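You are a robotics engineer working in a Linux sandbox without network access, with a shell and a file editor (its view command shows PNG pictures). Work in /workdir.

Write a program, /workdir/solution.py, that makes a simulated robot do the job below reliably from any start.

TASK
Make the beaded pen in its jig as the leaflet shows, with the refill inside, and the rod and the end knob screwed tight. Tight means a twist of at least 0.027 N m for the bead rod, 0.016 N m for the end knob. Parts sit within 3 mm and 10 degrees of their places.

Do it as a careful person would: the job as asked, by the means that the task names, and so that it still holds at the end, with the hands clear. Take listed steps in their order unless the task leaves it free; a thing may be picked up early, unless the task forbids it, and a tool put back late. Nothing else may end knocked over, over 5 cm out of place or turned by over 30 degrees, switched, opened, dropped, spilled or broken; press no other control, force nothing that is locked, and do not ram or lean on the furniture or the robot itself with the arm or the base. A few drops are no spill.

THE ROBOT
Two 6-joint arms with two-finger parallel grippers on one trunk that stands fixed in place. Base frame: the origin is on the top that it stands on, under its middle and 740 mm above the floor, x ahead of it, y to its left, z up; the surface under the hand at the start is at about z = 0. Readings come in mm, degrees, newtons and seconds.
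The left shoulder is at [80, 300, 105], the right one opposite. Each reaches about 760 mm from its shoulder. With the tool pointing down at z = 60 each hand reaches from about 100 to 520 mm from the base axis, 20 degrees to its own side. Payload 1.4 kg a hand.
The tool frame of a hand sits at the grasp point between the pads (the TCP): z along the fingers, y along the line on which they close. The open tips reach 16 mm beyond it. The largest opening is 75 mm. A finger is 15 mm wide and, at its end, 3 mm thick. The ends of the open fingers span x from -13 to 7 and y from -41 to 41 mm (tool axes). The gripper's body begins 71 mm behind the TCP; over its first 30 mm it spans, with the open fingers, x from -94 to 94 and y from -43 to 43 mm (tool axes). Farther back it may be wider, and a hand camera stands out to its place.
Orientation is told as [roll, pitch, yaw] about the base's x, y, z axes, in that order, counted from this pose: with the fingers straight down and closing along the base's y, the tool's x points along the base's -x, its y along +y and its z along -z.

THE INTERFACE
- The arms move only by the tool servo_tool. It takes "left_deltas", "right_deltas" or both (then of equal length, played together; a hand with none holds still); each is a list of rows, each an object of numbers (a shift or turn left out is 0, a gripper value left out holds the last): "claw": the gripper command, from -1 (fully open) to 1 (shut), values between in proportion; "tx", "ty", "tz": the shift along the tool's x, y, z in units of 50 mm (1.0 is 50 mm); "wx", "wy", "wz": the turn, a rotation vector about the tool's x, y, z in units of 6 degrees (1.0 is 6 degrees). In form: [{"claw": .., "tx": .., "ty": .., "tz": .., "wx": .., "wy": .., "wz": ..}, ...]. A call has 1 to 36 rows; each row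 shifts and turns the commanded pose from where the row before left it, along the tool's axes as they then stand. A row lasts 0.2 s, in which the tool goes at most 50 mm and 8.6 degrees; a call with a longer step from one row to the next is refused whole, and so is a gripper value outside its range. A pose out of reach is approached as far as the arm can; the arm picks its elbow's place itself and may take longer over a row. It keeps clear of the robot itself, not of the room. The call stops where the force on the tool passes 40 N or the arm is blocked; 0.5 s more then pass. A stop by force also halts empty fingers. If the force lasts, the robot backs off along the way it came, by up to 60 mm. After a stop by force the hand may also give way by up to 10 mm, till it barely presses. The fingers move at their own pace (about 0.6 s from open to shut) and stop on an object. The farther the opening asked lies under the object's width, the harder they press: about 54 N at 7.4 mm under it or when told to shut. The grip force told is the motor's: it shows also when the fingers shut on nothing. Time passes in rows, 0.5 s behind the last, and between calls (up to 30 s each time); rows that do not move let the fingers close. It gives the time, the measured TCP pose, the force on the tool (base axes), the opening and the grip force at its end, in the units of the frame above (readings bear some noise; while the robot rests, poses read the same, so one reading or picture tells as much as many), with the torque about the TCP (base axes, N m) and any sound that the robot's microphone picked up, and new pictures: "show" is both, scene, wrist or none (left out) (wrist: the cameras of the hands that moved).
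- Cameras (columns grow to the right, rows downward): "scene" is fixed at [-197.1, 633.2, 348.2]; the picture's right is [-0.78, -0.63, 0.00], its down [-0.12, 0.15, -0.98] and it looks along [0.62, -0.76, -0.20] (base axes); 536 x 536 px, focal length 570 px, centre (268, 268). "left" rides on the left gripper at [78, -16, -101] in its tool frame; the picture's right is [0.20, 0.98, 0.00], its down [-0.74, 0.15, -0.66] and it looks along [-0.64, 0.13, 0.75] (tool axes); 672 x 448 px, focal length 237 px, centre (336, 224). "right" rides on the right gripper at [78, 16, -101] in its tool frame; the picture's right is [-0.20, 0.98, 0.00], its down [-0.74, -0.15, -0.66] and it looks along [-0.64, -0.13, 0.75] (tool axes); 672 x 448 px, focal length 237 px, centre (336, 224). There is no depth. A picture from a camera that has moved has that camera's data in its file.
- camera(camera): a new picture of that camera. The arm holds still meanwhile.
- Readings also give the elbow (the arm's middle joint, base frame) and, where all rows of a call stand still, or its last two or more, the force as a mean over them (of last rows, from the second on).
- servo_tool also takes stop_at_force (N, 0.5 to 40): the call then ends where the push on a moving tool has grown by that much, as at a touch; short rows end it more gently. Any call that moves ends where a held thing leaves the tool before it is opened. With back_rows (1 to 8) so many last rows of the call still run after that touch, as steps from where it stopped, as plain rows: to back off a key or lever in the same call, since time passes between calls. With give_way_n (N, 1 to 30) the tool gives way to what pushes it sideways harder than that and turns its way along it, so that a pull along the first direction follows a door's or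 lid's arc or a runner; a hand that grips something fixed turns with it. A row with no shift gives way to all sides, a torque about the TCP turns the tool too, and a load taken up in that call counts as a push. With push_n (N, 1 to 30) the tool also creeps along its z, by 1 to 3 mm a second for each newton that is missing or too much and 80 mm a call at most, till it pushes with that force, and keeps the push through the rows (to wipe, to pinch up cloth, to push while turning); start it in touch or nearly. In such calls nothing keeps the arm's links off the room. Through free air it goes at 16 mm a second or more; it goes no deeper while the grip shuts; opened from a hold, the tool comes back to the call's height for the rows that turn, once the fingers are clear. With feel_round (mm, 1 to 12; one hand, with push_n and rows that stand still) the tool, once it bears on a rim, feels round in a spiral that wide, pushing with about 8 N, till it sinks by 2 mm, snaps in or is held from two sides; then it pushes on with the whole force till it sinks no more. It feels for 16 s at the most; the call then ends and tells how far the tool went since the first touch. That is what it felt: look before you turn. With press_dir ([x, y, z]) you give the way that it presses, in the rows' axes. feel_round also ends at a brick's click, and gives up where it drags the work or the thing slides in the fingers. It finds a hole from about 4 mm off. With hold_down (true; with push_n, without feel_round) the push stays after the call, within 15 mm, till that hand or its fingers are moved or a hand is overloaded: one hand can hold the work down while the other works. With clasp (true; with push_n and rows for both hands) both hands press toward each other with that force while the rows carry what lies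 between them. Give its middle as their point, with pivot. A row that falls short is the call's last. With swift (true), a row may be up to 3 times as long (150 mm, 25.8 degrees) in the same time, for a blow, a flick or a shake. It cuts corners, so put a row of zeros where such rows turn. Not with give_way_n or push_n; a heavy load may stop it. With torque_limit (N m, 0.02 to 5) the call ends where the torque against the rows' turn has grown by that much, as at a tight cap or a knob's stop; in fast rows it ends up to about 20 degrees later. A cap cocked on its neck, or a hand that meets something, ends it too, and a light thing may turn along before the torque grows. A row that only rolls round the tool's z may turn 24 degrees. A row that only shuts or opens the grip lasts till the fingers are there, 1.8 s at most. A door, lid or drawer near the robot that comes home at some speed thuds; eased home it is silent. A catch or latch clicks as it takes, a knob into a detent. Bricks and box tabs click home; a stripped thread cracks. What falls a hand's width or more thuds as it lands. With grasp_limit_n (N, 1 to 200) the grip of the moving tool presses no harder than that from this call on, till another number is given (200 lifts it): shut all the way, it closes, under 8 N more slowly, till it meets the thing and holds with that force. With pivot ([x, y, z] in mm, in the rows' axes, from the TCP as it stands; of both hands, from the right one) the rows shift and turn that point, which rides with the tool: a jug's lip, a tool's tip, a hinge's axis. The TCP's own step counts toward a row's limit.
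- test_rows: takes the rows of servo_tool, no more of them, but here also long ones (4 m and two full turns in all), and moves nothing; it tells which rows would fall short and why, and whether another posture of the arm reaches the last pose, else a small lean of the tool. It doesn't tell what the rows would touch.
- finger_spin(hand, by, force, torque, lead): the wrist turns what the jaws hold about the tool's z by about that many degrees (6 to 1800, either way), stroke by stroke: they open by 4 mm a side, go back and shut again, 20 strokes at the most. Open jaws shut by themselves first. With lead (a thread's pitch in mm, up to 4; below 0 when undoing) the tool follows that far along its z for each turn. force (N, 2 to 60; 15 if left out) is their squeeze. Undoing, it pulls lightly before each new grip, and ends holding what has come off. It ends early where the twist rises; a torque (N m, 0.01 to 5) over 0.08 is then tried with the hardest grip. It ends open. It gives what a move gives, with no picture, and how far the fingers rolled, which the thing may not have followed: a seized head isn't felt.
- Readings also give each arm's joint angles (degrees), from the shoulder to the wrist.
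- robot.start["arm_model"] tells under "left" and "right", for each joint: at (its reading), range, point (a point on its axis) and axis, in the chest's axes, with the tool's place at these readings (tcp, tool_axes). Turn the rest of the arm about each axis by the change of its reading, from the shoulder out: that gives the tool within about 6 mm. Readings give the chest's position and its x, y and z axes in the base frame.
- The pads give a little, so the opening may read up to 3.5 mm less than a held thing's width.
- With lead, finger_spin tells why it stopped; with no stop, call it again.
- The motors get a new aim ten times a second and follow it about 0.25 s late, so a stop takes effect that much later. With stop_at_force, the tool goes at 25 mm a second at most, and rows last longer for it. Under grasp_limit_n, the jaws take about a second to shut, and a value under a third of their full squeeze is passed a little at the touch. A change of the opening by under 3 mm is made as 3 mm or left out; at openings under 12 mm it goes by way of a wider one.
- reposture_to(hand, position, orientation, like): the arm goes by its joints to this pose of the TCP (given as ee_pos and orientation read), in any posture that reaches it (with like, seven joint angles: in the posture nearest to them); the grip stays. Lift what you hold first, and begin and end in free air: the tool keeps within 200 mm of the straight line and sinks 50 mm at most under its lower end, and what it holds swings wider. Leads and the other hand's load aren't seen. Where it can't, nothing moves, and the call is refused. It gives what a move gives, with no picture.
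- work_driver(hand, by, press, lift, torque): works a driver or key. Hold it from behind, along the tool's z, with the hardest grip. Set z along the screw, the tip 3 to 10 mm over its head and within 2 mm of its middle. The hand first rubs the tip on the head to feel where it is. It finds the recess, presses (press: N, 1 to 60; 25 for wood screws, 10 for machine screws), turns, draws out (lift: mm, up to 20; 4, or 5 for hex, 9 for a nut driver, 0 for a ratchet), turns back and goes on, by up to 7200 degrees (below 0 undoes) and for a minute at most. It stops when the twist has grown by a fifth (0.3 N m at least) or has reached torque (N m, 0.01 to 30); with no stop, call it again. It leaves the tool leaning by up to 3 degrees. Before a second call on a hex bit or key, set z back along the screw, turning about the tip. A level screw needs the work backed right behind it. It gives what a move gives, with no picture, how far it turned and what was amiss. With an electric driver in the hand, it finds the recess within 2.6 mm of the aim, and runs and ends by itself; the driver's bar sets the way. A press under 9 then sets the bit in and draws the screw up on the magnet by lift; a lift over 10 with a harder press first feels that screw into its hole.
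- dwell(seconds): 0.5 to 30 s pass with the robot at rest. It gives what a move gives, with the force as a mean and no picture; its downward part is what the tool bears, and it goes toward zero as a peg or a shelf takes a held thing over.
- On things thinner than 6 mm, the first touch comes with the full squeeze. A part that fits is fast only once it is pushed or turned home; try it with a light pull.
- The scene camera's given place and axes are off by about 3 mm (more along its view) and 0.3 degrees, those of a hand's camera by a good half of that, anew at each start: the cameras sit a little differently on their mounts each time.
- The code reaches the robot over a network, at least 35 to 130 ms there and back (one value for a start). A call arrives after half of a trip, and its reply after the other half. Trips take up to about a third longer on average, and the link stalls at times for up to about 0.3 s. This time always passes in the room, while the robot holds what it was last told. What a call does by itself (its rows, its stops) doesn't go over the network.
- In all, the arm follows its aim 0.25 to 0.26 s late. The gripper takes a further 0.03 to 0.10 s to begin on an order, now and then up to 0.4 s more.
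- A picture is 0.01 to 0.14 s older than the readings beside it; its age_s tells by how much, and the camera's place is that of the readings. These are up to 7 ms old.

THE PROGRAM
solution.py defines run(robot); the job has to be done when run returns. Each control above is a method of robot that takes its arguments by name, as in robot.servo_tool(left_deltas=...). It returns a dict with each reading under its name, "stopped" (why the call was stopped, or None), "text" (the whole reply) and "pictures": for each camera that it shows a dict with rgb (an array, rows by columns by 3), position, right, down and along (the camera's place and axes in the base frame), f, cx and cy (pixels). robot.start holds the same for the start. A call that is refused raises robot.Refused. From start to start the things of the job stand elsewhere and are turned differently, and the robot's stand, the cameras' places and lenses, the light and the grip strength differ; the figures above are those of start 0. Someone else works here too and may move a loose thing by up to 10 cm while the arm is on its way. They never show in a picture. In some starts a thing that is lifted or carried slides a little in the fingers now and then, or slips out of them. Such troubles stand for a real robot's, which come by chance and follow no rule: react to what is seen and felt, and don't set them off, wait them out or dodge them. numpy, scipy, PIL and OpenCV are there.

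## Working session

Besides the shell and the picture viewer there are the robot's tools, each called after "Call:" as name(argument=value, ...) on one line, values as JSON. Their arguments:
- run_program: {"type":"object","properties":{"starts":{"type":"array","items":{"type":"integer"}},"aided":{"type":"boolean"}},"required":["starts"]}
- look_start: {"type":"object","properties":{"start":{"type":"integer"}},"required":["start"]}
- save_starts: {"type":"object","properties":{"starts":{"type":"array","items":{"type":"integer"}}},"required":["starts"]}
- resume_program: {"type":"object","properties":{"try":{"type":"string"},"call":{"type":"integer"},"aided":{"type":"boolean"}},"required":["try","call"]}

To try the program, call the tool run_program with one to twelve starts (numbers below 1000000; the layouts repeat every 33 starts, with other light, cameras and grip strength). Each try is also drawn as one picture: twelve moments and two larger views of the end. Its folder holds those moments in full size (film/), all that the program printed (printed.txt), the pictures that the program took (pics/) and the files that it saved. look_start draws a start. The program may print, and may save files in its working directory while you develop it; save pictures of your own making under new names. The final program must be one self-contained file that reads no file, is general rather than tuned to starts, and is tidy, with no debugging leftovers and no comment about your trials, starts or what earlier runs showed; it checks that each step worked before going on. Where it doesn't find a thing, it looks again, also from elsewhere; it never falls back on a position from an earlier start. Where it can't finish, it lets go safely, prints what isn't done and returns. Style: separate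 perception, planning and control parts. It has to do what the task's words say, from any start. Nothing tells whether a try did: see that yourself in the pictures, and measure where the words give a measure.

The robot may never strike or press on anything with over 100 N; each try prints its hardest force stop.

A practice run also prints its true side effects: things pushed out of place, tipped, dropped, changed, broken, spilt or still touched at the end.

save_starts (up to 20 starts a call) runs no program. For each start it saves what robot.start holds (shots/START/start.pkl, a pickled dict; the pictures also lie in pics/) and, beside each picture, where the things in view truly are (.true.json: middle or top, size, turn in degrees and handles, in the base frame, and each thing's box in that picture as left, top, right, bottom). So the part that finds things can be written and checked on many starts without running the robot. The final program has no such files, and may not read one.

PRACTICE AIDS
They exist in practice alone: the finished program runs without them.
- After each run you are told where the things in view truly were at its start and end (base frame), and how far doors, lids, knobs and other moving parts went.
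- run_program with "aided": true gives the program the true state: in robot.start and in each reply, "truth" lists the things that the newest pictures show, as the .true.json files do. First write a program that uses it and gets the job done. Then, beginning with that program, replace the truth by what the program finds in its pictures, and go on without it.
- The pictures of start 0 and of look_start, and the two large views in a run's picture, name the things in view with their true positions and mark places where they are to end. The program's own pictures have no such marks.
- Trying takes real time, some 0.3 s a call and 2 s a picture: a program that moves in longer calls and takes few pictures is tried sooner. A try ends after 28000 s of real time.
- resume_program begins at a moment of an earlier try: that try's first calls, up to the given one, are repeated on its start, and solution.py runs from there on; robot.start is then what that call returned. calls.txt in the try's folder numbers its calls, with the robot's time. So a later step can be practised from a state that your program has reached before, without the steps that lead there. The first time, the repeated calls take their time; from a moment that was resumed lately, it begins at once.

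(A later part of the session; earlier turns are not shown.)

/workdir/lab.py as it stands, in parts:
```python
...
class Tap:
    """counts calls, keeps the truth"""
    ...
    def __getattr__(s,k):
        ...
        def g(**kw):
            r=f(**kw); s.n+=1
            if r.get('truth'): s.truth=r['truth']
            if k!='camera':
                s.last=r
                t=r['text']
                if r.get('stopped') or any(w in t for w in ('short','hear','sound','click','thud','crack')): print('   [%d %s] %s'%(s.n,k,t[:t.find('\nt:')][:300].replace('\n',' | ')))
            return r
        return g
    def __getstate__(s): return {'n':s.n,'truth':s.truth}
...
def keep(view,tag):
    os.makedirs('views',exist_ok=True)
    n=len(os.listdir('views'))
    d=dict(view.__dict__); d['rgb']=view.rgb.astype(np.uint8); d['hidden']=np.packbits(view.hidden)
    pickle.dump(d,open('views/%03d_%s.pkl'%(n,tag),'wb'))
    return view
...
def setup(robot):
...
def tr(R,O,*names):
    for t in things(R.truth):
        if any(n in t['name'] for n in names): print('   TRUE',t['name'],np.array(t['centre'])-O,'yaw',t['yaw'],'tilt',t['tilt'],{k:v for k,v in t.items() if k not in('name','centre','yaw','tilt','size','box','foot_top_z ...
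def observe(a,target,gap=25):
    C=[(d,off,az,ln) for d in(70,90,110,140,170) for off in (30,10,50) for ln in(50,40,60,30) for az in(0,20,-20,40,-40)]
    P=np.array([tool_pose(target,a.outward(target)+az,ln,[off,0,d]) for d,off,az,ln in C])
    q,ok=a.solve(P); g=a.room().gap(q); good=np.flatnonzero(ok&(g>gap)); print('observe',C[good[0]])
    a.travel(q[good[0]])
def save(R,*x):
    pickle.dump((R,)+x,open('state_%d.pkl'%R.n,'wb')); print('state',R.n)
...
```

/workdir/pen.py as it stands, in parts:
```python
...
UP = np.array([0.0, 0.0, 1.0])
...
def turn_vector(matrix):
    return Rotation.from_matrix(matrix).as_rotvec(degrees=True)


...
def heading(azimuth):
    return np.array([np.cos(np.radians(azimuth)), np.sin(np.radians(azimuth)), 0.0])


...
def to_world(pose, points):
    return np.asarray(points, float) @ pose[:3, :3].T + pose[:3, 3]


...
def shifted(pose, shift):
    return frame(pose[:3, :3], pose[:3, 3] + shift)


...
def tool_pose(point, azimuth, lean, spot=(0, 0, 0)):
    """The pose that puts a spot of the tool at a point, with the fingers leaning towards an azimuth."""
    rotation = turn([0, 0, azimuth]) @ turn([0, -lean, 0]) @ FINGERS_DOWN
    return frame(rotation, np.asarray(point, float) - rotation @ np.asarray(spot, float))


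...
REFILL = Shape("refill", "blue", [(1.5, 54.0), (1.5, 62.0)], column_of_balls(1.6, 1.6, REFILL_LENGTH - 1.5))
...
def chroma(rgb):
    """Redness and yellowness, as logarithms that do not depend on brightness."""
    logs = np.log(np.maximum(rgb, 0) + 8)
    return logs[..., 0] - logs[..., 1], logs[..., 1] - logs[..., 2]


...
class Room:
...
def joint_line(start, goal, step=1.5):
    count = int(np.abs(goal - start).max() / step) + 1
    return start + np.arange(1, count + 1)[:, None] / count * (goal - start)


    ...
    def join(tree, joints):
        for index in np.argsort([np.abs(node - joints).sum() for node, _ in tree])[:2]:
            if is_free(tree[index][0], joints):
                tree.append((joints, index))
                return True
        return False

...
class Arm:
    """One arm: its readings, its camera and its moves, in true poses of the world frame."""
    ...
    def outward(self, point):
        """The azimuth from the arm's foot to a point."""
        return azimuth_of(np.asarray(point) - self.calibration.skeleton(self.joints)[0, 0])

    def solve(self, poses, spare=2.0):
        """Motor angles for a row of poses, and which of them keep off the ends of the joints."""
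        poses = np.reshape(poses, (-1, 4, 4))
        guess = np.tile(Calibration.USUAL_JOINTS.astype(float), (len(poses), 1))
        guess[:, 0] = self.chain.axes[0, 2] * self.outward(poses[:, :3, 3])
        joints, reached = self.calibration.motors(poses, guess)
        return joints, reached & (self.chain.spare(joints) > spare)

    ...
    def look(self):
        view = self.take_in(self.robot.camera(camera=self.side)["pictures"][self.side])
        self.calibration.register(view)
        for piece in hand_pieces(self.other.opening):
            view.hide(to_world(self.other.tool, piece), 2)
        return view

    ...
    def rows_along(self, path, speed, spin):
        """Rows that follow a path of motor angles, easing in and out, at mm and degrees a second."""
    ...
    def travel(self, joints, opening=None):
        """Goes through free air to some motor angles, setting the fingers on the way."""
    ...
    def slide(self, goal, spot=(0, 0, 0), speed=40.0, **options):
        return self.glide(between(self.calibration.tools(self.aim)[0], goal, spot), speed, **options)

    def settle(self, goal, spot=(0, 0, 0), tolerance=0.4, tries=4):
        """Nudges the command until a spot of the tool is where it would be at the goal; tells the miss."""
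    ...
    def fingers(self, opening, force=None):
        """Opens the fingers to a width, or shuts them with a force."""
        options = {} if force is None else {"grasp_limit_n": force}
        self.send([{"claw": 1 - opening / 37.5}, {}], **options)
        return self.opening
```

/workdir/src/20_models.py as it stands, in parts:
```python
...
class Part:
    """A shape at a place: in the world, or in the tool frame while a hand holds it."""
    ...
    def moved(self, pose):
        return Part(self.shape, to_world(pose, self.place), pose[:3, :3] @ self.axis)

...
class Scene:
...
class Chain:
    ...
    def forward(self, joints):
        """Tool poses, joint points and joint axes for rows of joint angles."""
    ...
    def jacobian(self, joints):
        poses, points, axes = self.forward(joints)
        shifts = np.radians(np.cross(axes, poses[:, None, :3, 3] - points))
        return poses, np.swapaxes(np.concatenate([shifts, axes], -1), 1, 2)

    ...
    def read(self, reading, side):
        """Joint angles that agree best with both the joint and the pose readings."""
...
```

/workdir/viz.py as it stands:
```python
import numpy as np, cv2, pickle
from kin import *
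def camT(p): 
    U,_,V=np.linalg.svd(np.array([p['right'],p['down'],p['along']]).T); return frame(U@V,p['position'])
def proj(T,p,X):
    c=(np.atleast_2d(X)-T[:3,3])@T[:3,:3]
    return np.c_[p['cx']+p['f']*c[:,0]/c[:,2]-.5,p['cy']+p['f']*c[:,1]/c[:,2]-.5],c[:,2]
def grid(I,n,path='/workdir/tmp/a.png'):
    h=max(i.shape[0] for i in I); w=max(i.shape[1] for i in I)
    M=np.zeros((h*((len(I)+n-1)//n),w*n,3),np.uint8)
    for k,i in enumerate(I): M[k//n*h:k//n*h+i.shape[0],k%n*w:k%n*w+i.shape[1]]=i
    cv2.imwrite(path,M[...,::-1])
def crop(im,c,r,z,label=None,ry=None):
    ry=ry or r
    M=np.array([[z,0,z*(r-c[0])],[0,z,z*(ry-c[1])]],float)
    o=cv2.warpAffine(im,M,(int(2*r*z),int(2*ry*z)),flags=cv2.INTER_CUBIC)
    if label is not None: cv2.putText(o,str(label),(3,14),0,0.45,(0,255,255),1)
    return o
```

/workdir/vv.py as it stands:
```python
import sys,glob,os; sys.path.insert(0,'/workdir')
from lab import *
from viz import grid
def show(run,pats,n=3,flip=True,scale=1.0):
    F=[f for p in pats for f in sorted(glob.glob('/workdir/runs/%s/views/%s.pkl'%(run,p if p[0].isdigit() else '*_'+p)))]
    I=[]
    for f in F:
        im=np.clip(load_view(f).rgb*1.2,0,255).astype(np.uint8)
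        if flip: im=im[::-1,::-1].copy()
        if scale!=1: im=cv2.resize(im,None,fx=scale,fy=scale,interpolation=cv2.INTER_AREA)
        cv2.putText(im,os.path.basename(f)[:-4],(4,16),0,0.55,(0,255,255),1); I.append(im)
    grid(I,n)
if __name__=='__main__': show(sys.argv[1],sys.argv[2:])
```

Call:
run_program(starts=[11], aided=true)

```text
start 11: the program crashed; ended at 69 s after 53 calls; force stops 0; side effects: none; picture: runs/013_start11/film.png
truly, at the start (base frame, mm): ink refill middle [339.0, 105.0, 39.0], turned -90.0 degrees; teal bead middle [270.0, -173.0, 7.0], turned -163.0 degrees; spacer bead middle [307.0, -227.0, 11.0], turned -88.0 degrees; pink bead middle [347.0, -396.0, 10.0], turned -81.0 degrees; spacer bead middle [328.0, -305.0, 11.0], turned -70.0 degrees; yellow bead middle [408.0, 114.0, 7.0], turned 137.0 degrees; spacer bead middle [294.0, -294.0, 11.0], turned -82.0 degrees; purple bead middle [216.0, -279.0, 7.0], turned -8.0 degrees; bead rod middle [340.0, 150.0, 58.0], turned -90.0 degrees; end knob middle [480.0, -17.0, 7.0], turned 118.0 degrees; white bead middle [385.0, -305.0, 24.0], turned -90.0 degrees; orange bead middle [340.0, -260.0, 24.0], turned -90.0 degrees; pen barrel middle [340.0, -50.0, 44.0], turned -90.0 degrees; leaflet middle [636.0, 43.0, 133.0], turned -92.0 degrees
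truly, at the end (base frame, mm): ink refill middle [373.0, -87.0, 9.0], turned -154.0 degrees; teal bead middle [270.0, -173.0, 7.0], turned -163.0 degrees; spacer bead middle [307.0, -227.0, 11.0], turned -88.0 degrees; pink bead middle [347.0, -396.0, 10.0], turned -81.0 degrees; spacer bead middle [328.0, -305.0, 11.0], turned -70.0 degrees; yellow bead middle [408.0, 114.0, 7.0], turned 137.0 degrees; spacer bead middle [294.0, -294.0, 11.0], turned -82.0 degrees; purple bead middle [216.0, -279.0, 7.0], turned -8.0 degrees; bead rod middle [340.0, 150.0, 58.0], turned -90.0 degrees; end knob middle [480.0, -17.0, 7.0], turned 118.0 degrees; pen barrel middle [340.0, -50.0, 44.0], turned -90.0 degrees; orange bead middle [340.0, -260.0, 24.0], turned -90.0 degrees; white bead middle [385.0, -305.0, 24.0], turned -90.0 degrees; leaflet middle [636.0, 43.0, 133.0], turned -92.0 degrees
station [368. -53.   0.] [0. 0. 6.]
true [340. -50.   0.]
left 6
left 7 [15.23  1.89  0.51  0.54 -0.13  0.13]
left 7 [ 1.33  0.08 -0.07  0.24 -0.09 -0.18]
left 3 [-0.6   0.76 -0.41  0.2   0.23 -0.11]
left 8 [-0.07  0.74 -0.11  0.14  0.11  0.02]
left 5 [ 0.86 -0.93  0.33 -0.13 -0.17 -0.07]
right 8
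right 6 [-5.39 -1.56 -0.55  0.    0.28  0.14]
right 7 [ 3.16  1.21  0.02 -0.19  0.03  0.01]
right 4 [-0.94  0.09 -0.72  0.25  0.26 -0.13]
right 6 [-0.77  0.24  0.01  0.03  0.13  0.  ]
right 6 [ 0.47  0.41 -0.17  0.02 -0.12  0.03]
miss [0.41 0.23 0.45]
open 2.0 13.5
miss [ 0.49  0.57 -0.66]
observe (140, 30, 0, 60)
   TRUE ink refill [  1.  -1. 116.] yaw -90.0 tilt 1 {}
   TRUE pen barrel [ 0.  0. 44.] yaw -90.0 tilt 0 {}
   TRUE ink refill [ 33. -37.   9.] yaw -154.0 tilt 90 {}
   TRUE pen barrel [ 0.  0. 44.] yaw -90.0 tilt 0 {}
state 52
Traceback (most recent call last):
  File "solution.py", line 26, in run
    L.travel(L.solve(back)[0][0],opening=24); keep(L.look(),'h2')
    ~~~~~~~~^^^^^^^^^^^^^^^^^^^^^^^^^^^^^^^^
  File "/workdir/pen.py", line 850, in travel
    raise Trouble("the %s arm was stopped on its way" % self.side)
pen.Trouble: the left arm was stopped on its way
```

```bash
cd /workdir && python3 vv.py 013_start11 r0 r1 r3; cat > tmp/v4.py <<'E'
import sys; sys.path.insert(0,'/workdir')
from lab import *
R,scene,A,O=pickle.load(open('runs/013_start11/state_52.pkl','rb'))
L=A['left']; spot=np.array([1.5,0,11.])
g=np.array([0,200,53.]); az=L.outward([0,100,0]); ln=20
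G=tool_pose(g,az,ln,spot); back=shifted(G,-40*heading(az)+[0,0,20])
print(L.solve(back),L.joints,L.aim)
print(L.reading['text'])
E
python3 tmp/v4.py; tail -3 runs/013_start11/calls.txt
```

```text
(array([[ 24.72,  -7.88, 121.03,  46.46,  83.44, -12.04]]), array([ True])) [51.55 29.69 64.17 68.78 91.28 10.19] [51.49 27.76 61.98 64.92 91.66 10.22]
t: 66.5
left_ee_pos: [324.0, -39.0, 135.4]
left_orientation: [-1.9, -17.3, -40.9]
left_ft_force: [2.0, -2.3, 0.3]
left_wrist_torque: [-0.02, -0.02, -0.06]
left_opening: 20.4
left_grip_force: 0.1
left_joint angles: [51.5, 29.7, 0.0, 64.2, 68.8, 91.3, 10.2]
left_elbow: [154.0, 182.0, 334.1]
right_ee_pos: [259.4, -117.2, 193.8]
right_orientation: [3.0, -61.3, 41.1]
right_ft_force: [-0.3, -0.3, 0.7]
right_wrist_torque: [-0.02, 0.01, -0.01]
right_opening: 75.0
right_grip_force: 0.0
right_joint angles: [40.2, -44.5, 0.0, 135.8, 27.4, 86.2, -0.4]
right_elbow: [-66.0, -406.9, 293.0]
left joints allow a turn about the tool's z of: [130.0, -110.0]
chest position: [-0.1, 0.0, 105.0]
chest axes: [[1.0, 0.0, 0.0], [0.0, 1.0, 0.0], [0.0, 0.0, 1.0]]
51 65.1 s camera
52 66.5 s servo_tool
53 69.4 s servo_tool
```

View /workdir/tmp/a.png

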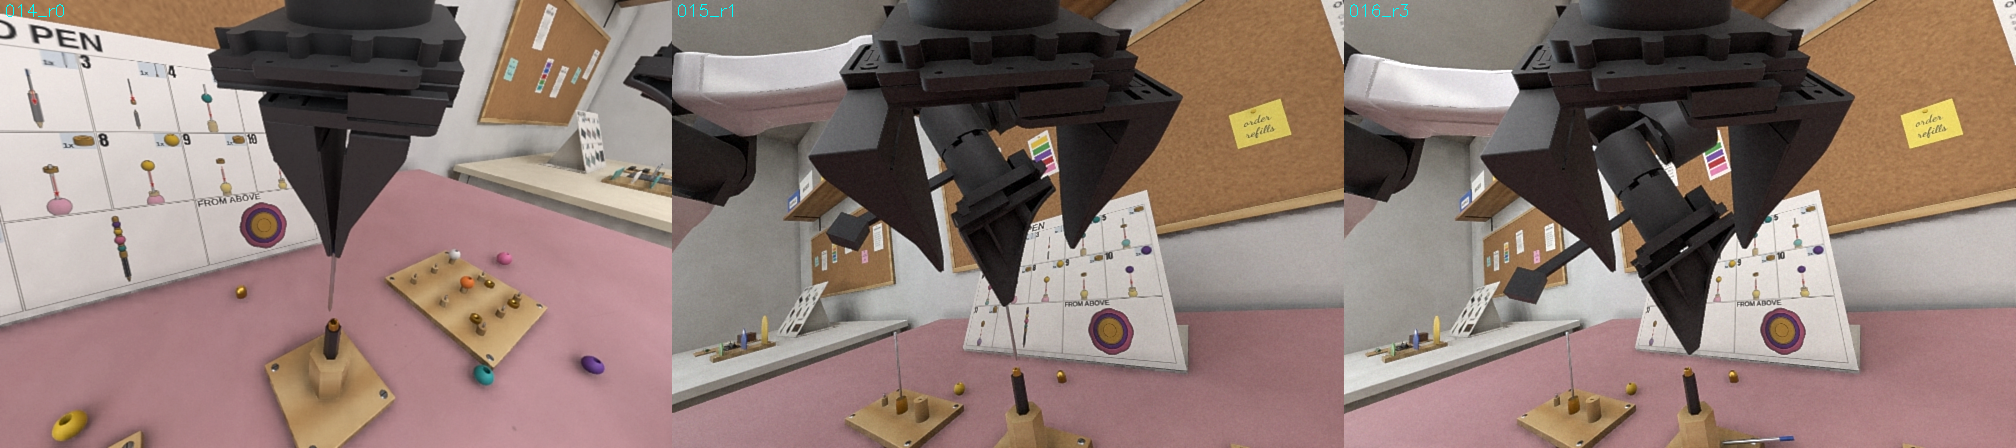

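```bash
cd /workdir && python3 - <<'E'
s=open('lab.py').read()
a=s.index("                t=r['text']"); b=s.index("            return r\n        return g")
s=s[:a]+'''                odd=[l for l in r['text'].split('\\n') if not l.startswith(('t:','left_','right_','chest ','left joints allow','right joints allow'))]
                if odd or r.get('stopped'): print('   [%d %s] %s %s'%(s.n,k,r.get('stopped'),' | '.join(odd)[:400]))
'''+s[b:]
s+='''
_send=Arm.send
VERB=[1.0]
def send(self,rows,**o):
    aim=self.aim; ok=_send(self,rows,**o); d=self.joints-aim
    if np.abs(d).max()>VERB[0]: print('   [%d] %s off aim'%(self.robot.n,self.side),d,'rows',len(rows),'F',self.reading[self.side+'_ft_force'])
    return ok
Arm.send=send
'''
open('lab.py','w').write(s)
E
cat > solution.py <<'E'
import sys; sys.path.insert(0,'/workdir')
from lab import *
def run(robot):
    R,scene,A,O=setup(robot)
    L,Rt=A['left'],A['right']
    rod,refill=scene.parts[-2:]
    spot=np.array([1.5,0,11.])
    g=np.array([-1.5,155,64.]); az=L.outward([0,70,0]); ln=22
    G=tool_pose(g,az,ln,spot)
    L.travel(L.solve(shifted(G,[0,0,35]))[0][0],opening=24); keep(L.look(),'h1')
    L.slide(G); keep(L.look(),'g1'); print('miss',L.settle(G,spot)); 
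    print('open',L.fingers(0,10),L.reading['left_grip_force'])
    T=L.tool; L.load=Part(REFILL,np.array([-1.5,155,8.])).moved(np.linalg.inv(T)); scene.parts.remove(refill)
    L.slide(shifted(T,[0,0,30]),speed=30); L.slide(shifted(T,[0,0,90]),speed=80)
    foot=L.load.place
    H=tool_pose([-0.7,0,82],az,ln,foot)
    L.slide(H,speed=100); keep(L.look(),'r0'); print('miss',L.settle(H,foot))
    observe(Rt,[0,0,90],12); keep(Rt.look(),'r1'); keep(L.look(),'r1l'); tr(R,O,'refill','barrel')
    save(R,scene,A,O)
    for z in (79,76,73,70):
        L.slide(tool_pose([-0.7,0,z],az,ln,foot),speed=10); print(z,to_world(L.tool,foot),L.joints-L.aim); keep(Rt.look(),'d')
    H2=tool_pose([0,0,36],az,ln,foot)
    L.slide(H2,speed=25); print(to_world(L.tool,foot),L.joints-L.aim)
    L.fingers(20); L.load=None; keep(Rt.look(),'r3'); tr(R,O,'refill','barrel');print(to_world(L.tool,foot),L.joints-L.aim)
    L.slide(shifted(L.tool,[0,0,50]),speed=80)
    save(R,scene,A,O)
    g=np.array([0,200,53.]); az=L.outward([0,100,0]); ln=20
    G=tool_pose(g,az,ln,spot); back=shifted(G,-40*heading(az)+[0,0,20])
    L.travel(L.solve(back)[0][0],opening=24); keep(L.look(),'h2')
    L.slide(G); keep(L.look(),'g2'); print('miss',L.settle(G,spot)); 
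    print('open',L.fingers(0,20),L.reading['left_grip_force']); keep(L.look(),'g2c');tr(R,O,'rod')
    T=L.tool; L.load=rod.moved(np.linalg.inv(T)); scene.parts.remove(rod)
    L.slide(shifted(T,[0,0,25]),speed=30); L.slide(shifted(T,[0,0,90]),speed=80)
    foot=L.load.place; az=L.outward([0,0,0])+45
    H=tool_pose([0,0,90],az,ln,foot)
    L.slide(H,speed=80); keep(L.look(),'c0'); print('miss',L.settle(H,foot)); keep(Rt.look(),'c1');tr(R,O,'rod','barrel')
    save(R,scene,A,O)
E
```

```text
(no output)
```

Call:
run_program(starts=[11], aided=true)

```text
start 11: the program ran to its end; ended at 97 s after 80 calls; force stops 0; side effects: pen rod is still touched; picture: runs/014_start11/film.png
truly, at the start (base frame, mm): ink refill middle [339.0, 105.0, 39.0], turned -90.0 degrees; teal bead middle [270.0, -173.0, 7.0], turned -163.0 degrees; spacer bead middle [307.0, -227.0, 11.0], turned -88.0 degrees; pink bead middle [347.0, -396.0, 10.0], turned -81.0 degrees; spacer bead middle [328.0, -305.0, 11.0], turned -70.0 degrees; yellow bead middle [408.0, 114.0, 7.0], turned 137.0 degrees; spacer bead middle [294.0, -294.0, 11.0], turned -82.0 degrees; purple bead middle [216.0, -279.0, 7.0], turned -8.0 degrees; bead rod middle [340.0, 150.0, 58.0], turned -90.0 degrees; end knob middle [480.0, -17.0, 7.0], turned 118.0 degrees; white bead middle [385.0, -305.0, 24.0], turned -90.0 degrees; orange bead middle [340.0, -260.0, 24.0], turned -90.0 degrees; pen barrel middle [340.0, -50.0, 44.0], turned -90.0 degrees; leaflet middle [636.0, 43.0, 133.0], turned -92.0 degrees
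truly, at the end (base frame, mm): ink refill middle [340.0, -50.0, 54.0], turned -90.0 degrees; pink bead middle [347.0, -396.0, 10.0], turned -81.0 degrees; spacer bead middle [328.0, -305.0, 11.0], turned -70.0 degrees; yellow bead middle [408.0, 114.0, 7.0], turned 137.0 degrees; spacer bead middle [294.0, -294.0, 11.0], turned -82.0 degrees; bead rod middle [364.0, -80.0, 152.0], turned -64.0 degrees; end knob middle [480.0, -17.0, 7.0], turned 118.0 degrees; pen barrel middle [340.0, -50.0, 44.0], turned -90.0 degrees; orange bead middle [340.0, -260.0, 24.0], turned -90.0 degrees; white bead middle [385.0, -305.0, 24.0], turned -90.0 degrees; leaflet middle [636.0, 43.0, 133.0], turned -92.0 degrees
station [368. -53.   0.] [0. 0. 6.]
true [340. -50.   0.]
left 6
left 7 [15.14  2.16  0.38  0.45 -0.13  0.07]
left 7 [ 1.64 -0.07 -0.02  0.27 -0.09 -0.13]
left 3 [-1.1   0.88 -0.21  0.15  0.19  0.01]
left 8 [-0.65  0.15 -0.34  0.18  0.16 -0.02]
left 4 [ 1.31 -0.85  0.35 -0.26 -0.17  0.06]
right 8
right 5 [-5.17 -1.13 -0.73  0.    0.32  0.14]
right 7 [ 3.56  1.7  -0.15 -0.23  0.08  0.1 ]
right 4 [-1.08  0.2  -0.2   0.25  0.21 -0.46]
right 6 [-1.2   0.32 -0.39 -0.01  0.13 -0.05]
right 6 [ 0.81  0.36 -0.21  0.03 -0.2  -0.01]
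miss [-0.85  0.19  0.65]
open 2.0 13.2
   [43] left off aim [-0.19  0.34 -1.03  0.65 -0.31 -0.25] rows 1 F [1.0, 0.0, 1.1]
miss [-0.27  0.72 -2.58]
observe (110, 10, -20, 60)
   TRUE ink refill [  0.   0. 115.] yaw -90.0 tilt 2 {}
   TRUE pen barrel [ 0.  0. 44.] yaw -90.0 tilt 0 {}
state 49
79 [-1.4   0.58 77.46] [-0.08  0.37 -0.29  0.39 -0.2   0.19]
76 [-1.    0.11 75.72] [-0.14  0.46 -0.7   0.62 -0.23  0.15]
73 [-1.03  0.27 70.87] [-0.1   0.53 -0.4   0.38 -0.19  0.17]
70 [-1.37  0.67 68.36] [-0.11  0.47 -0.43  0.51 -0.22  0.16]
[-0.64  0.23 34.71] [ 0.01  0.49 -0.53  0.53 -0.01  0.2 ]
   TRUE ink refill [ 0.  0. 54.] yaw -90.0 tilt 0 {}
   TRUE pen barrel [ 0.  0. 44.] yaw -90.0 tilt 0 {}
[-0.88  0.29 33.77] [ 0.13  0.43 -0.23  0.29  0.2   0.27]
state 61
miss [-1.22  1.04 -0.68]
open 2.0 23.3
   TRUE bead rod [  1. 201.  58.] yaw -91.0 tilt 0 {}
   [74] left off aim [-1.07 -0.45  0.58  2.7   1.   -4.1 ] rows 15 F [0.4, 6.8, -2.2]
   [76] left off aim [-0.94  0.82 -2.38  2.61  1.81 -2.81] rows 3 F [-0.7, 12.5, -4.2]
   [77] left off aim [-1.63  1.89 -5.65 -1.19  2.   -7.6 ] rows 3 F [0.3, 17.7, -3.6]
   [78] left off aim [ 0.37  2.   -1.23  6.99  1.67  4.21] rows 3 F [6.8, 8.2, 0.5]
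   [79] left off aim [-0.3  -2.42  2.36 -8.22 -0.75 -6.39] rows 6 F [-3.0, 22.7, -5.7]
miss [-26.64  29.85 -12.32]
   TRUE bead rod [ 24. -30. 152.] yaw -64.0 tilt 7 {}
   TRUE pen barrel [ 0.  0. 44.] yaw -90.0 tilt 0 {}
state 80
```

```bash
cd /workdir && cat > solution.py <<'E'
import sys; sys.path.insert(0,'/workdir')
from lab import *
def run(robot):
    VERB[0]=9
    R=Tap(robot); scene=Scene(); A={h:Arm(R,h,scene) for h in('left','right')}
    L,Rt=A['left'],A['right']; L.other=Rt; Rt.other=L
    rng=np.random.default_rng(1); out={}
    for a,sg in((L,1),(Rt,-1)):
        a.slide(tool_pose([375,300*sg,150],0,3),speed=100); a.slide(tool_pose([300,280*sg,195],-5*sg,15),speed=150)
        print('off',a.joints-a.aim)
        G=tool_pose([330,70*sg,190],-40*sg,25); q0=a.solve(G)[0][0]
        a.send(a.rows_along(joint_line(a.aim,q0),150,36)); print('off',a.joints-a.aim)
        J=a.chain.jacobian(q0)[1][0][:3]; print(J)
        for t in (0.5,1,2):
            a.read(R.dwell(seconds=t)); print('dwell',a.joints-a.aim)
        def rows(path):
            P=a.chain.forward(np.vstack([a.aim,path]))[0]; m=np.linalg.inv(P[:-1])@P[1:]; a.aim=path[-1]
            return [dict(zip(("tx","ty","tz","wx","wy","wz"),r)) for r in np.hstack([m[:,:3,3]/50,turn_vector(m[:,:3,:3])/6]).tolist()]
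        d=np.array([1,1,-1,1,1,1.])
        S={'direct':[0],'s1':[1.5,1.5,1.5,0],'s2':[1.5,1.5,1.5,.75,0],'s4':[1.5,1.5,1.5,1.1,.75,.37,0],'s8':[1.5,1.5,1.5]+list(np.linspace(1.5,0,9)[1:]),'small1':[.7,.7,.7,0],
           'dither':[1.5,1.5,-1,-1,.7,.7,-.5,-.5,.3,.3,-.15,0]}
        for k,s in S.items():
            E=[];E2=[]
            for i in range(10):
                q=q0+rng.normal(0,0.3,6)
                a.send(rows(q+np.array(s)[:,None]*d)); E.append(a.joints-a.aim)
                if i<3: a.read(R.dwell(seconds=1)); E2.append(a.joints-a.aim-E[-1])
            E=np.array(E); print(k,'mean',E.mean(0),'sd',E.std(0),'xyz sd',(E@J.T).std(0),'creep',np.abs(E2).max(0)); out[a.side,k]=E
        # slow ramps
        for j in range(6):
            tr=[]; a.send(rows(q0+np.array([1.5,1.5,0])[:,None]*d)); b=a.joints[j]
            for i in range(1,9):
                q=q0.copy(); q[j]-=0.1*i*d[j]; a.send(rows(q[None])); tr.append((b-a.joints[j])*d[j])
            for i in range(7,-1,-1):
                q=q0.copy(); q[j]-=0.1*i*d[j]; a.send(rows(q[None])); tr.append((b-a.joints[j])*d[j])
            print('J',j+1,np.array(tr))
        a.send(a.rows_along(joint_line(a.aim,a.solve(tool_pose([300,280*sg,195],-5*sg,15))[0][0]),150,36))
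E
```

```text
(no output)
```

Call:
run_program(starts=[3], aided=true)

```text
start 3: the program ran to its end; ended at 515 s after 400 calls; force stops 0; side effects: none; picture: runs/015_start3/film.png
truly, at the start (base frame, mm): ink refill middle [289.0, 155.0, 39.0], turned -90.0 degrees; teal bead middle [387.0, -246.0, 7.0], turned 90.0 degrees; pink bead middle [188.0, 22.0, 10.0], turned 12.0 degrees; yellow bead middle [375.0, -306.0, 7.0], turned -126.0 degrees; bead rod middle [290.0, 200.0, 58.0], turned -90.0 degrees; end knob middle [358.0, 138.0, 7.0], turned -141.0 degrees; white bead middle [335.0, -255.0, 24.0], turned -90.0 degrees; orange bead middle [290.0, -210.0, 24.0], turned -90.0 degrees; leaflet middle [551.0, 105.0, 133.0], turned -102.0 degrees; pen barrel middle [290.0, 0.0, 44.0], turned -90.0 degrees
truly, at the end (base frame, mm): ink refill middle [289.0, 155.0, 39.0], turned -90.0 degrees; teal bead middle [387.0, -246.0, 7.0], turned 90.0 degrees; pink bead middle [188.0, 22.0, 10.0], turned 12.0 degrees; spacer bead middle [261.0, -246.0, 11.0], turned -91.0 degrees; yellow bead middle [375.0, -306.0, 7.0], turned -126.0 degrees; purple bead middle [176.0, -130.0, 7.0], turned 48.0 degrees; bead rod middle [290.0, 200.0, 58.0], turned -90.0 degrees; end knob middle [358.0, 138.0, 7.0], turned -141.0 degrees; white bead middle [335.0, -255.0, 24.0], turned -90.0 degrees; orange bead middle [290.0, -210.0, 24.0], turned -90.0 degrees; leaflet middle [551.0, 105.0, 133.0], turned -102.0 degrees; pen barrel middle [290.0, 0.0, 44.0], turned -90.0 degrees
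02 0.06]
J 1 [0.06 0.14 0.5  0.5  0.65 0.72 0.69 0.74 0.74 0.69 0.6  0.55 0.52 0.38 0.35 0.13]
J 2 [0.19 0.18 0.16 0.19 0.2  0.67 0.64 0.66 0.66 0.65 0.66 0.64 0.64 0.65 0.66 0.61]
J 3 [ 0.01  0.25  0.22  0.55  0.61  1.04  0.99  1.1   0.73  0.73  0.32  0.12  0.15  0.15 -0.16 -0.37]
J 4 [ 0.01 -0.08 -0.08 -0.07  0.4   0.4   0.4   0.38  0.38  0.41  0.41  0.42  0.2   0.31  0.29  0.2 ]
J 5 [0.   0.38 0.38 0.4  0.4  0.59 0.6  1.22 1.22 0.83 0.87 0.87 0.88 0.88 0.6  0.62]
J 6 [-0.02 -0.02 -0.02  0.49  0.48  0.48  0.49  0.49  0.49  0.49  0.59  0.57  0.57  0.17  0.17  0.18]
off [-0.   -0.03  0.04  0.02 -0.03  0.09]
off [ 0.   -0.19 -0.16  0.6  -0.01  0.04]
[[-4.02  1.14 -2.37 -3.18  1.87 -0.5 ]
 [ 4.77  0.95 -1.98 -2.65 -2.22  0.59]
 [ 0.   -5.89 -5.29 -1.01 -0.04  0.01]]
dwell [-0.01 -0.21 -0.11  0.56 -0.    0.04]
dwell [-0.01 -0.19 -0.16  0.6  -0.    0.04]
dwell [-0.   -0.19 -0.17  0.59 -0.01  0.04]
direct mean [ 0.    0.05 -0.11  0.19  0.02 -0.03] sd [0.06 0.18 0.17 0.22 0.16 0.14] xyz sd [0.68 0.56 0.95] creep [0.02 0.03 0.05 0.02 0.01 0.07]
s1 mean [ 0.11  0.27 -0.11  0.11  0.12  0.14] sd [0.17 0.18 0.19 0.1  0.16 0.18] xyz sd [0.75 0.62 0.69] creep [0.1  0.38 0.3  0.32 0.21 0.21]
s2 mean [ 0.04  0.45 -0.3   0.27  0.03  0.11] sd [0.05 0.17 0.18 0.09 0.09 0.1 ] xyz sd [0.54 0.42 0.26] creep [0.05 0.02 0.01 0.02 0.07 0.08]
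s4 mean [ 0.15  0.26 -0.13  0.19  0.19  0.15] sd [0.08 0.2  0.2  0.14 0.1  0.14] xyz sd [0.47 0.43 0.44] creep [0.03 0.05 0.   0.09 0.09 0.07]
s8 mean [-0.07  0.56 -0.44  0.1   0.12 -0.1 ] sd [0.15 0.21 0.23 0.18 0.16 0.19] xyz sd [1.03 0.31 0.35] creep [0.02 0.01 0.01 0.   0.01 0.06]
small1 mean [-0.31  0.74 -0.69  0.13 -0.15 -0.37] sd [0.11 0.17 0.24 0.21 0.16 0.13] xyz sd [0.44 0.44 0.54] creep [0.01 0.02 0.01 0.01 0.07 0.  ]
dither mean [-0.43  0.64 -0.62  0.03 -0.28 -0.43] sd [0.08 0.06 0.13 0.1  0.14 0.16] xyz sd [0.37 0.42 0.43] creep [0.   0.01 0.01 0.   0.   0.  ]
J 1 [0.08 0.13 0.21 0.35 0.6  0.6  0.91 0.85 0.94 0.81 0.81 0.73 0.54 0.28 0.14 0.14]
J 2 [-0.05  0.32  0.43  0.42  0.46  0.77  0.88  0.94  0.94  0.93  0.94  0.95  0.98  0.91  0.92  0.72]
J 3 [-0.02  0.76  1.13  1.14  1.29  1.28  1.44  1.43  1.43  1.43  1.43  1.06  1.05  0.58  0.21  0.15]
J 4 [-0.03 -0.02 -0.23  0.38  0.37  0.38  0.38  0.66  0.67  0.62  0.63  0.72  0.4   0.3   0.32  0.34]
J 5 [-0.01  0.41  0.41  0.41  0.4   1.02  0.99  0.98  0.98  0.98  0.98  0.61  0.7   0.69  0.69  0.7 ]
J 6 [0.01 0.01 0.01 0.53 0.53 0.53 0.52 0.51 0.51 0.51 0.51 0.51 0.51 0.2  0.19 0.19]
```

```bash
cd /workdir
cat > tmp/col.py <<'E'
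import sys,json,glob; sys.path.insert(0,'/workdir')
from lab import *
D={}
for st in range(36):
    S=pickle.load(open(f'shots/{st}/start.pkl','rb'))
    for h in('left','right'):
        p=S['pictures'][h]; rgb=p['rgb'].astype(np.float32); r,y=chroma(cv2.GaussianBlur(rgb,(0,0),1))
        g=np.log(rgb[...,1]+8)
        top=np.s_[:170]; m=(r[top]>0.15)&(y[top]<0.2)
        base=np.array([np.median(r[top][m]),np.median(y[top][m]),np.median(g[top][m])]); D.setdefault('table raw',[]).append(base)
        f=lambda m:np.array([np.median(r[m]),np.median(y[m]),np.median(g[m])])-base
        m=np.zeros(r.shape,bool); m[:150]=(y[:150]>0.25)
        if m.sum()>2000: D.setdefault('wood',[]).append(f(m))
        m=np.zeros(r.shape,bool); m[390:440,280:380]=1; D.setdefault('hand',[]).append(f(m))
        for t in json.load(open(f'shots/{st}/pics/000_{h}.true.json'))['things']:
            if 'box' not in t or t['name'] in('ink refill','bead rod','pen barrel'): continue
            a,b,c,d=t['box']; m=np.zeros(r.shape,bool)
            if t['name']=='leaflet':
                m[max(b,0):d,max(a,0):c]=1; m&=(r<0.12)&(g>base[2]+0.1)
                if m.sum()<500: continue
            else:
                if min(a,b)<3 or c>669 or d>170: continue
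                w,hh=c-a,d-b; m[b+hh//4:d-hh//4,a+w//4:c-w//4]=1
            D.setdefault(t['name'],[]).append(f(m))
for k,v in D.items():
    v=np.array(v); print('%-12s %3d'%(k,len(v)),*['| %5.2f %5.2f %5.2f'%tuple(np.percentile(v[:,i],[3,50,97])) for i in range(3)])
E
python3 tmp/col.py
```

```text
table raw     72 |  0.23  0.27  0.34 | -0.05  0.02  0.09 |  4.64  4.86  5.04
wood          68 | -0.08 -0.06 -0.04 |  0.34  0.36  0.38 |  0.02  0.08  0.13
hand          72 | -0.26 -0.25 -0.23 |  0.00  0.01  0.02 | -1.01 -0.89 -0.75
yellow bead   10 | -0.08 -0.06 -0.04 |  1.04  1.07  1.13 |  0.00  0.15  0.33
purple bead    8 |  0.10  0.12  0.13 | -0.61 -0.60 -0.57 | -0.83 -0.65 -0.50
leaflet       72 | -0.24 -0.21 -0.20 |  0.02  0.05  0.06 |  0.29  0.37  0.53
spacer bead   23 |  0.01  0.04  0.07 |  0.79  0.85  0.88 | -0.48 -0.38 -0.21
white bead    35 | -0.26 -0.23 -0.20 |  0.03  0.04  0.05 |  0.21  0.31  0.43
pink bead     17 |  0.20  0.32  0.35 | -0.25 -0.24 -0.17 | -0.34 -0.23  0.03
end knob       9 |  0.03  0.08  0.11 |  0.81  0.85  0.92 | -0.40 -0.35 -0.20
teal bead     10 | -1.21 -1.07 -1.04 |  0.02  0.03  0.11 | -0.20 -0.12  0.16
orange bead   12 |  0.35  0.37  0.38 |  0.70  0.74  0.75 | -0.43 -0.34 -0.30
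```

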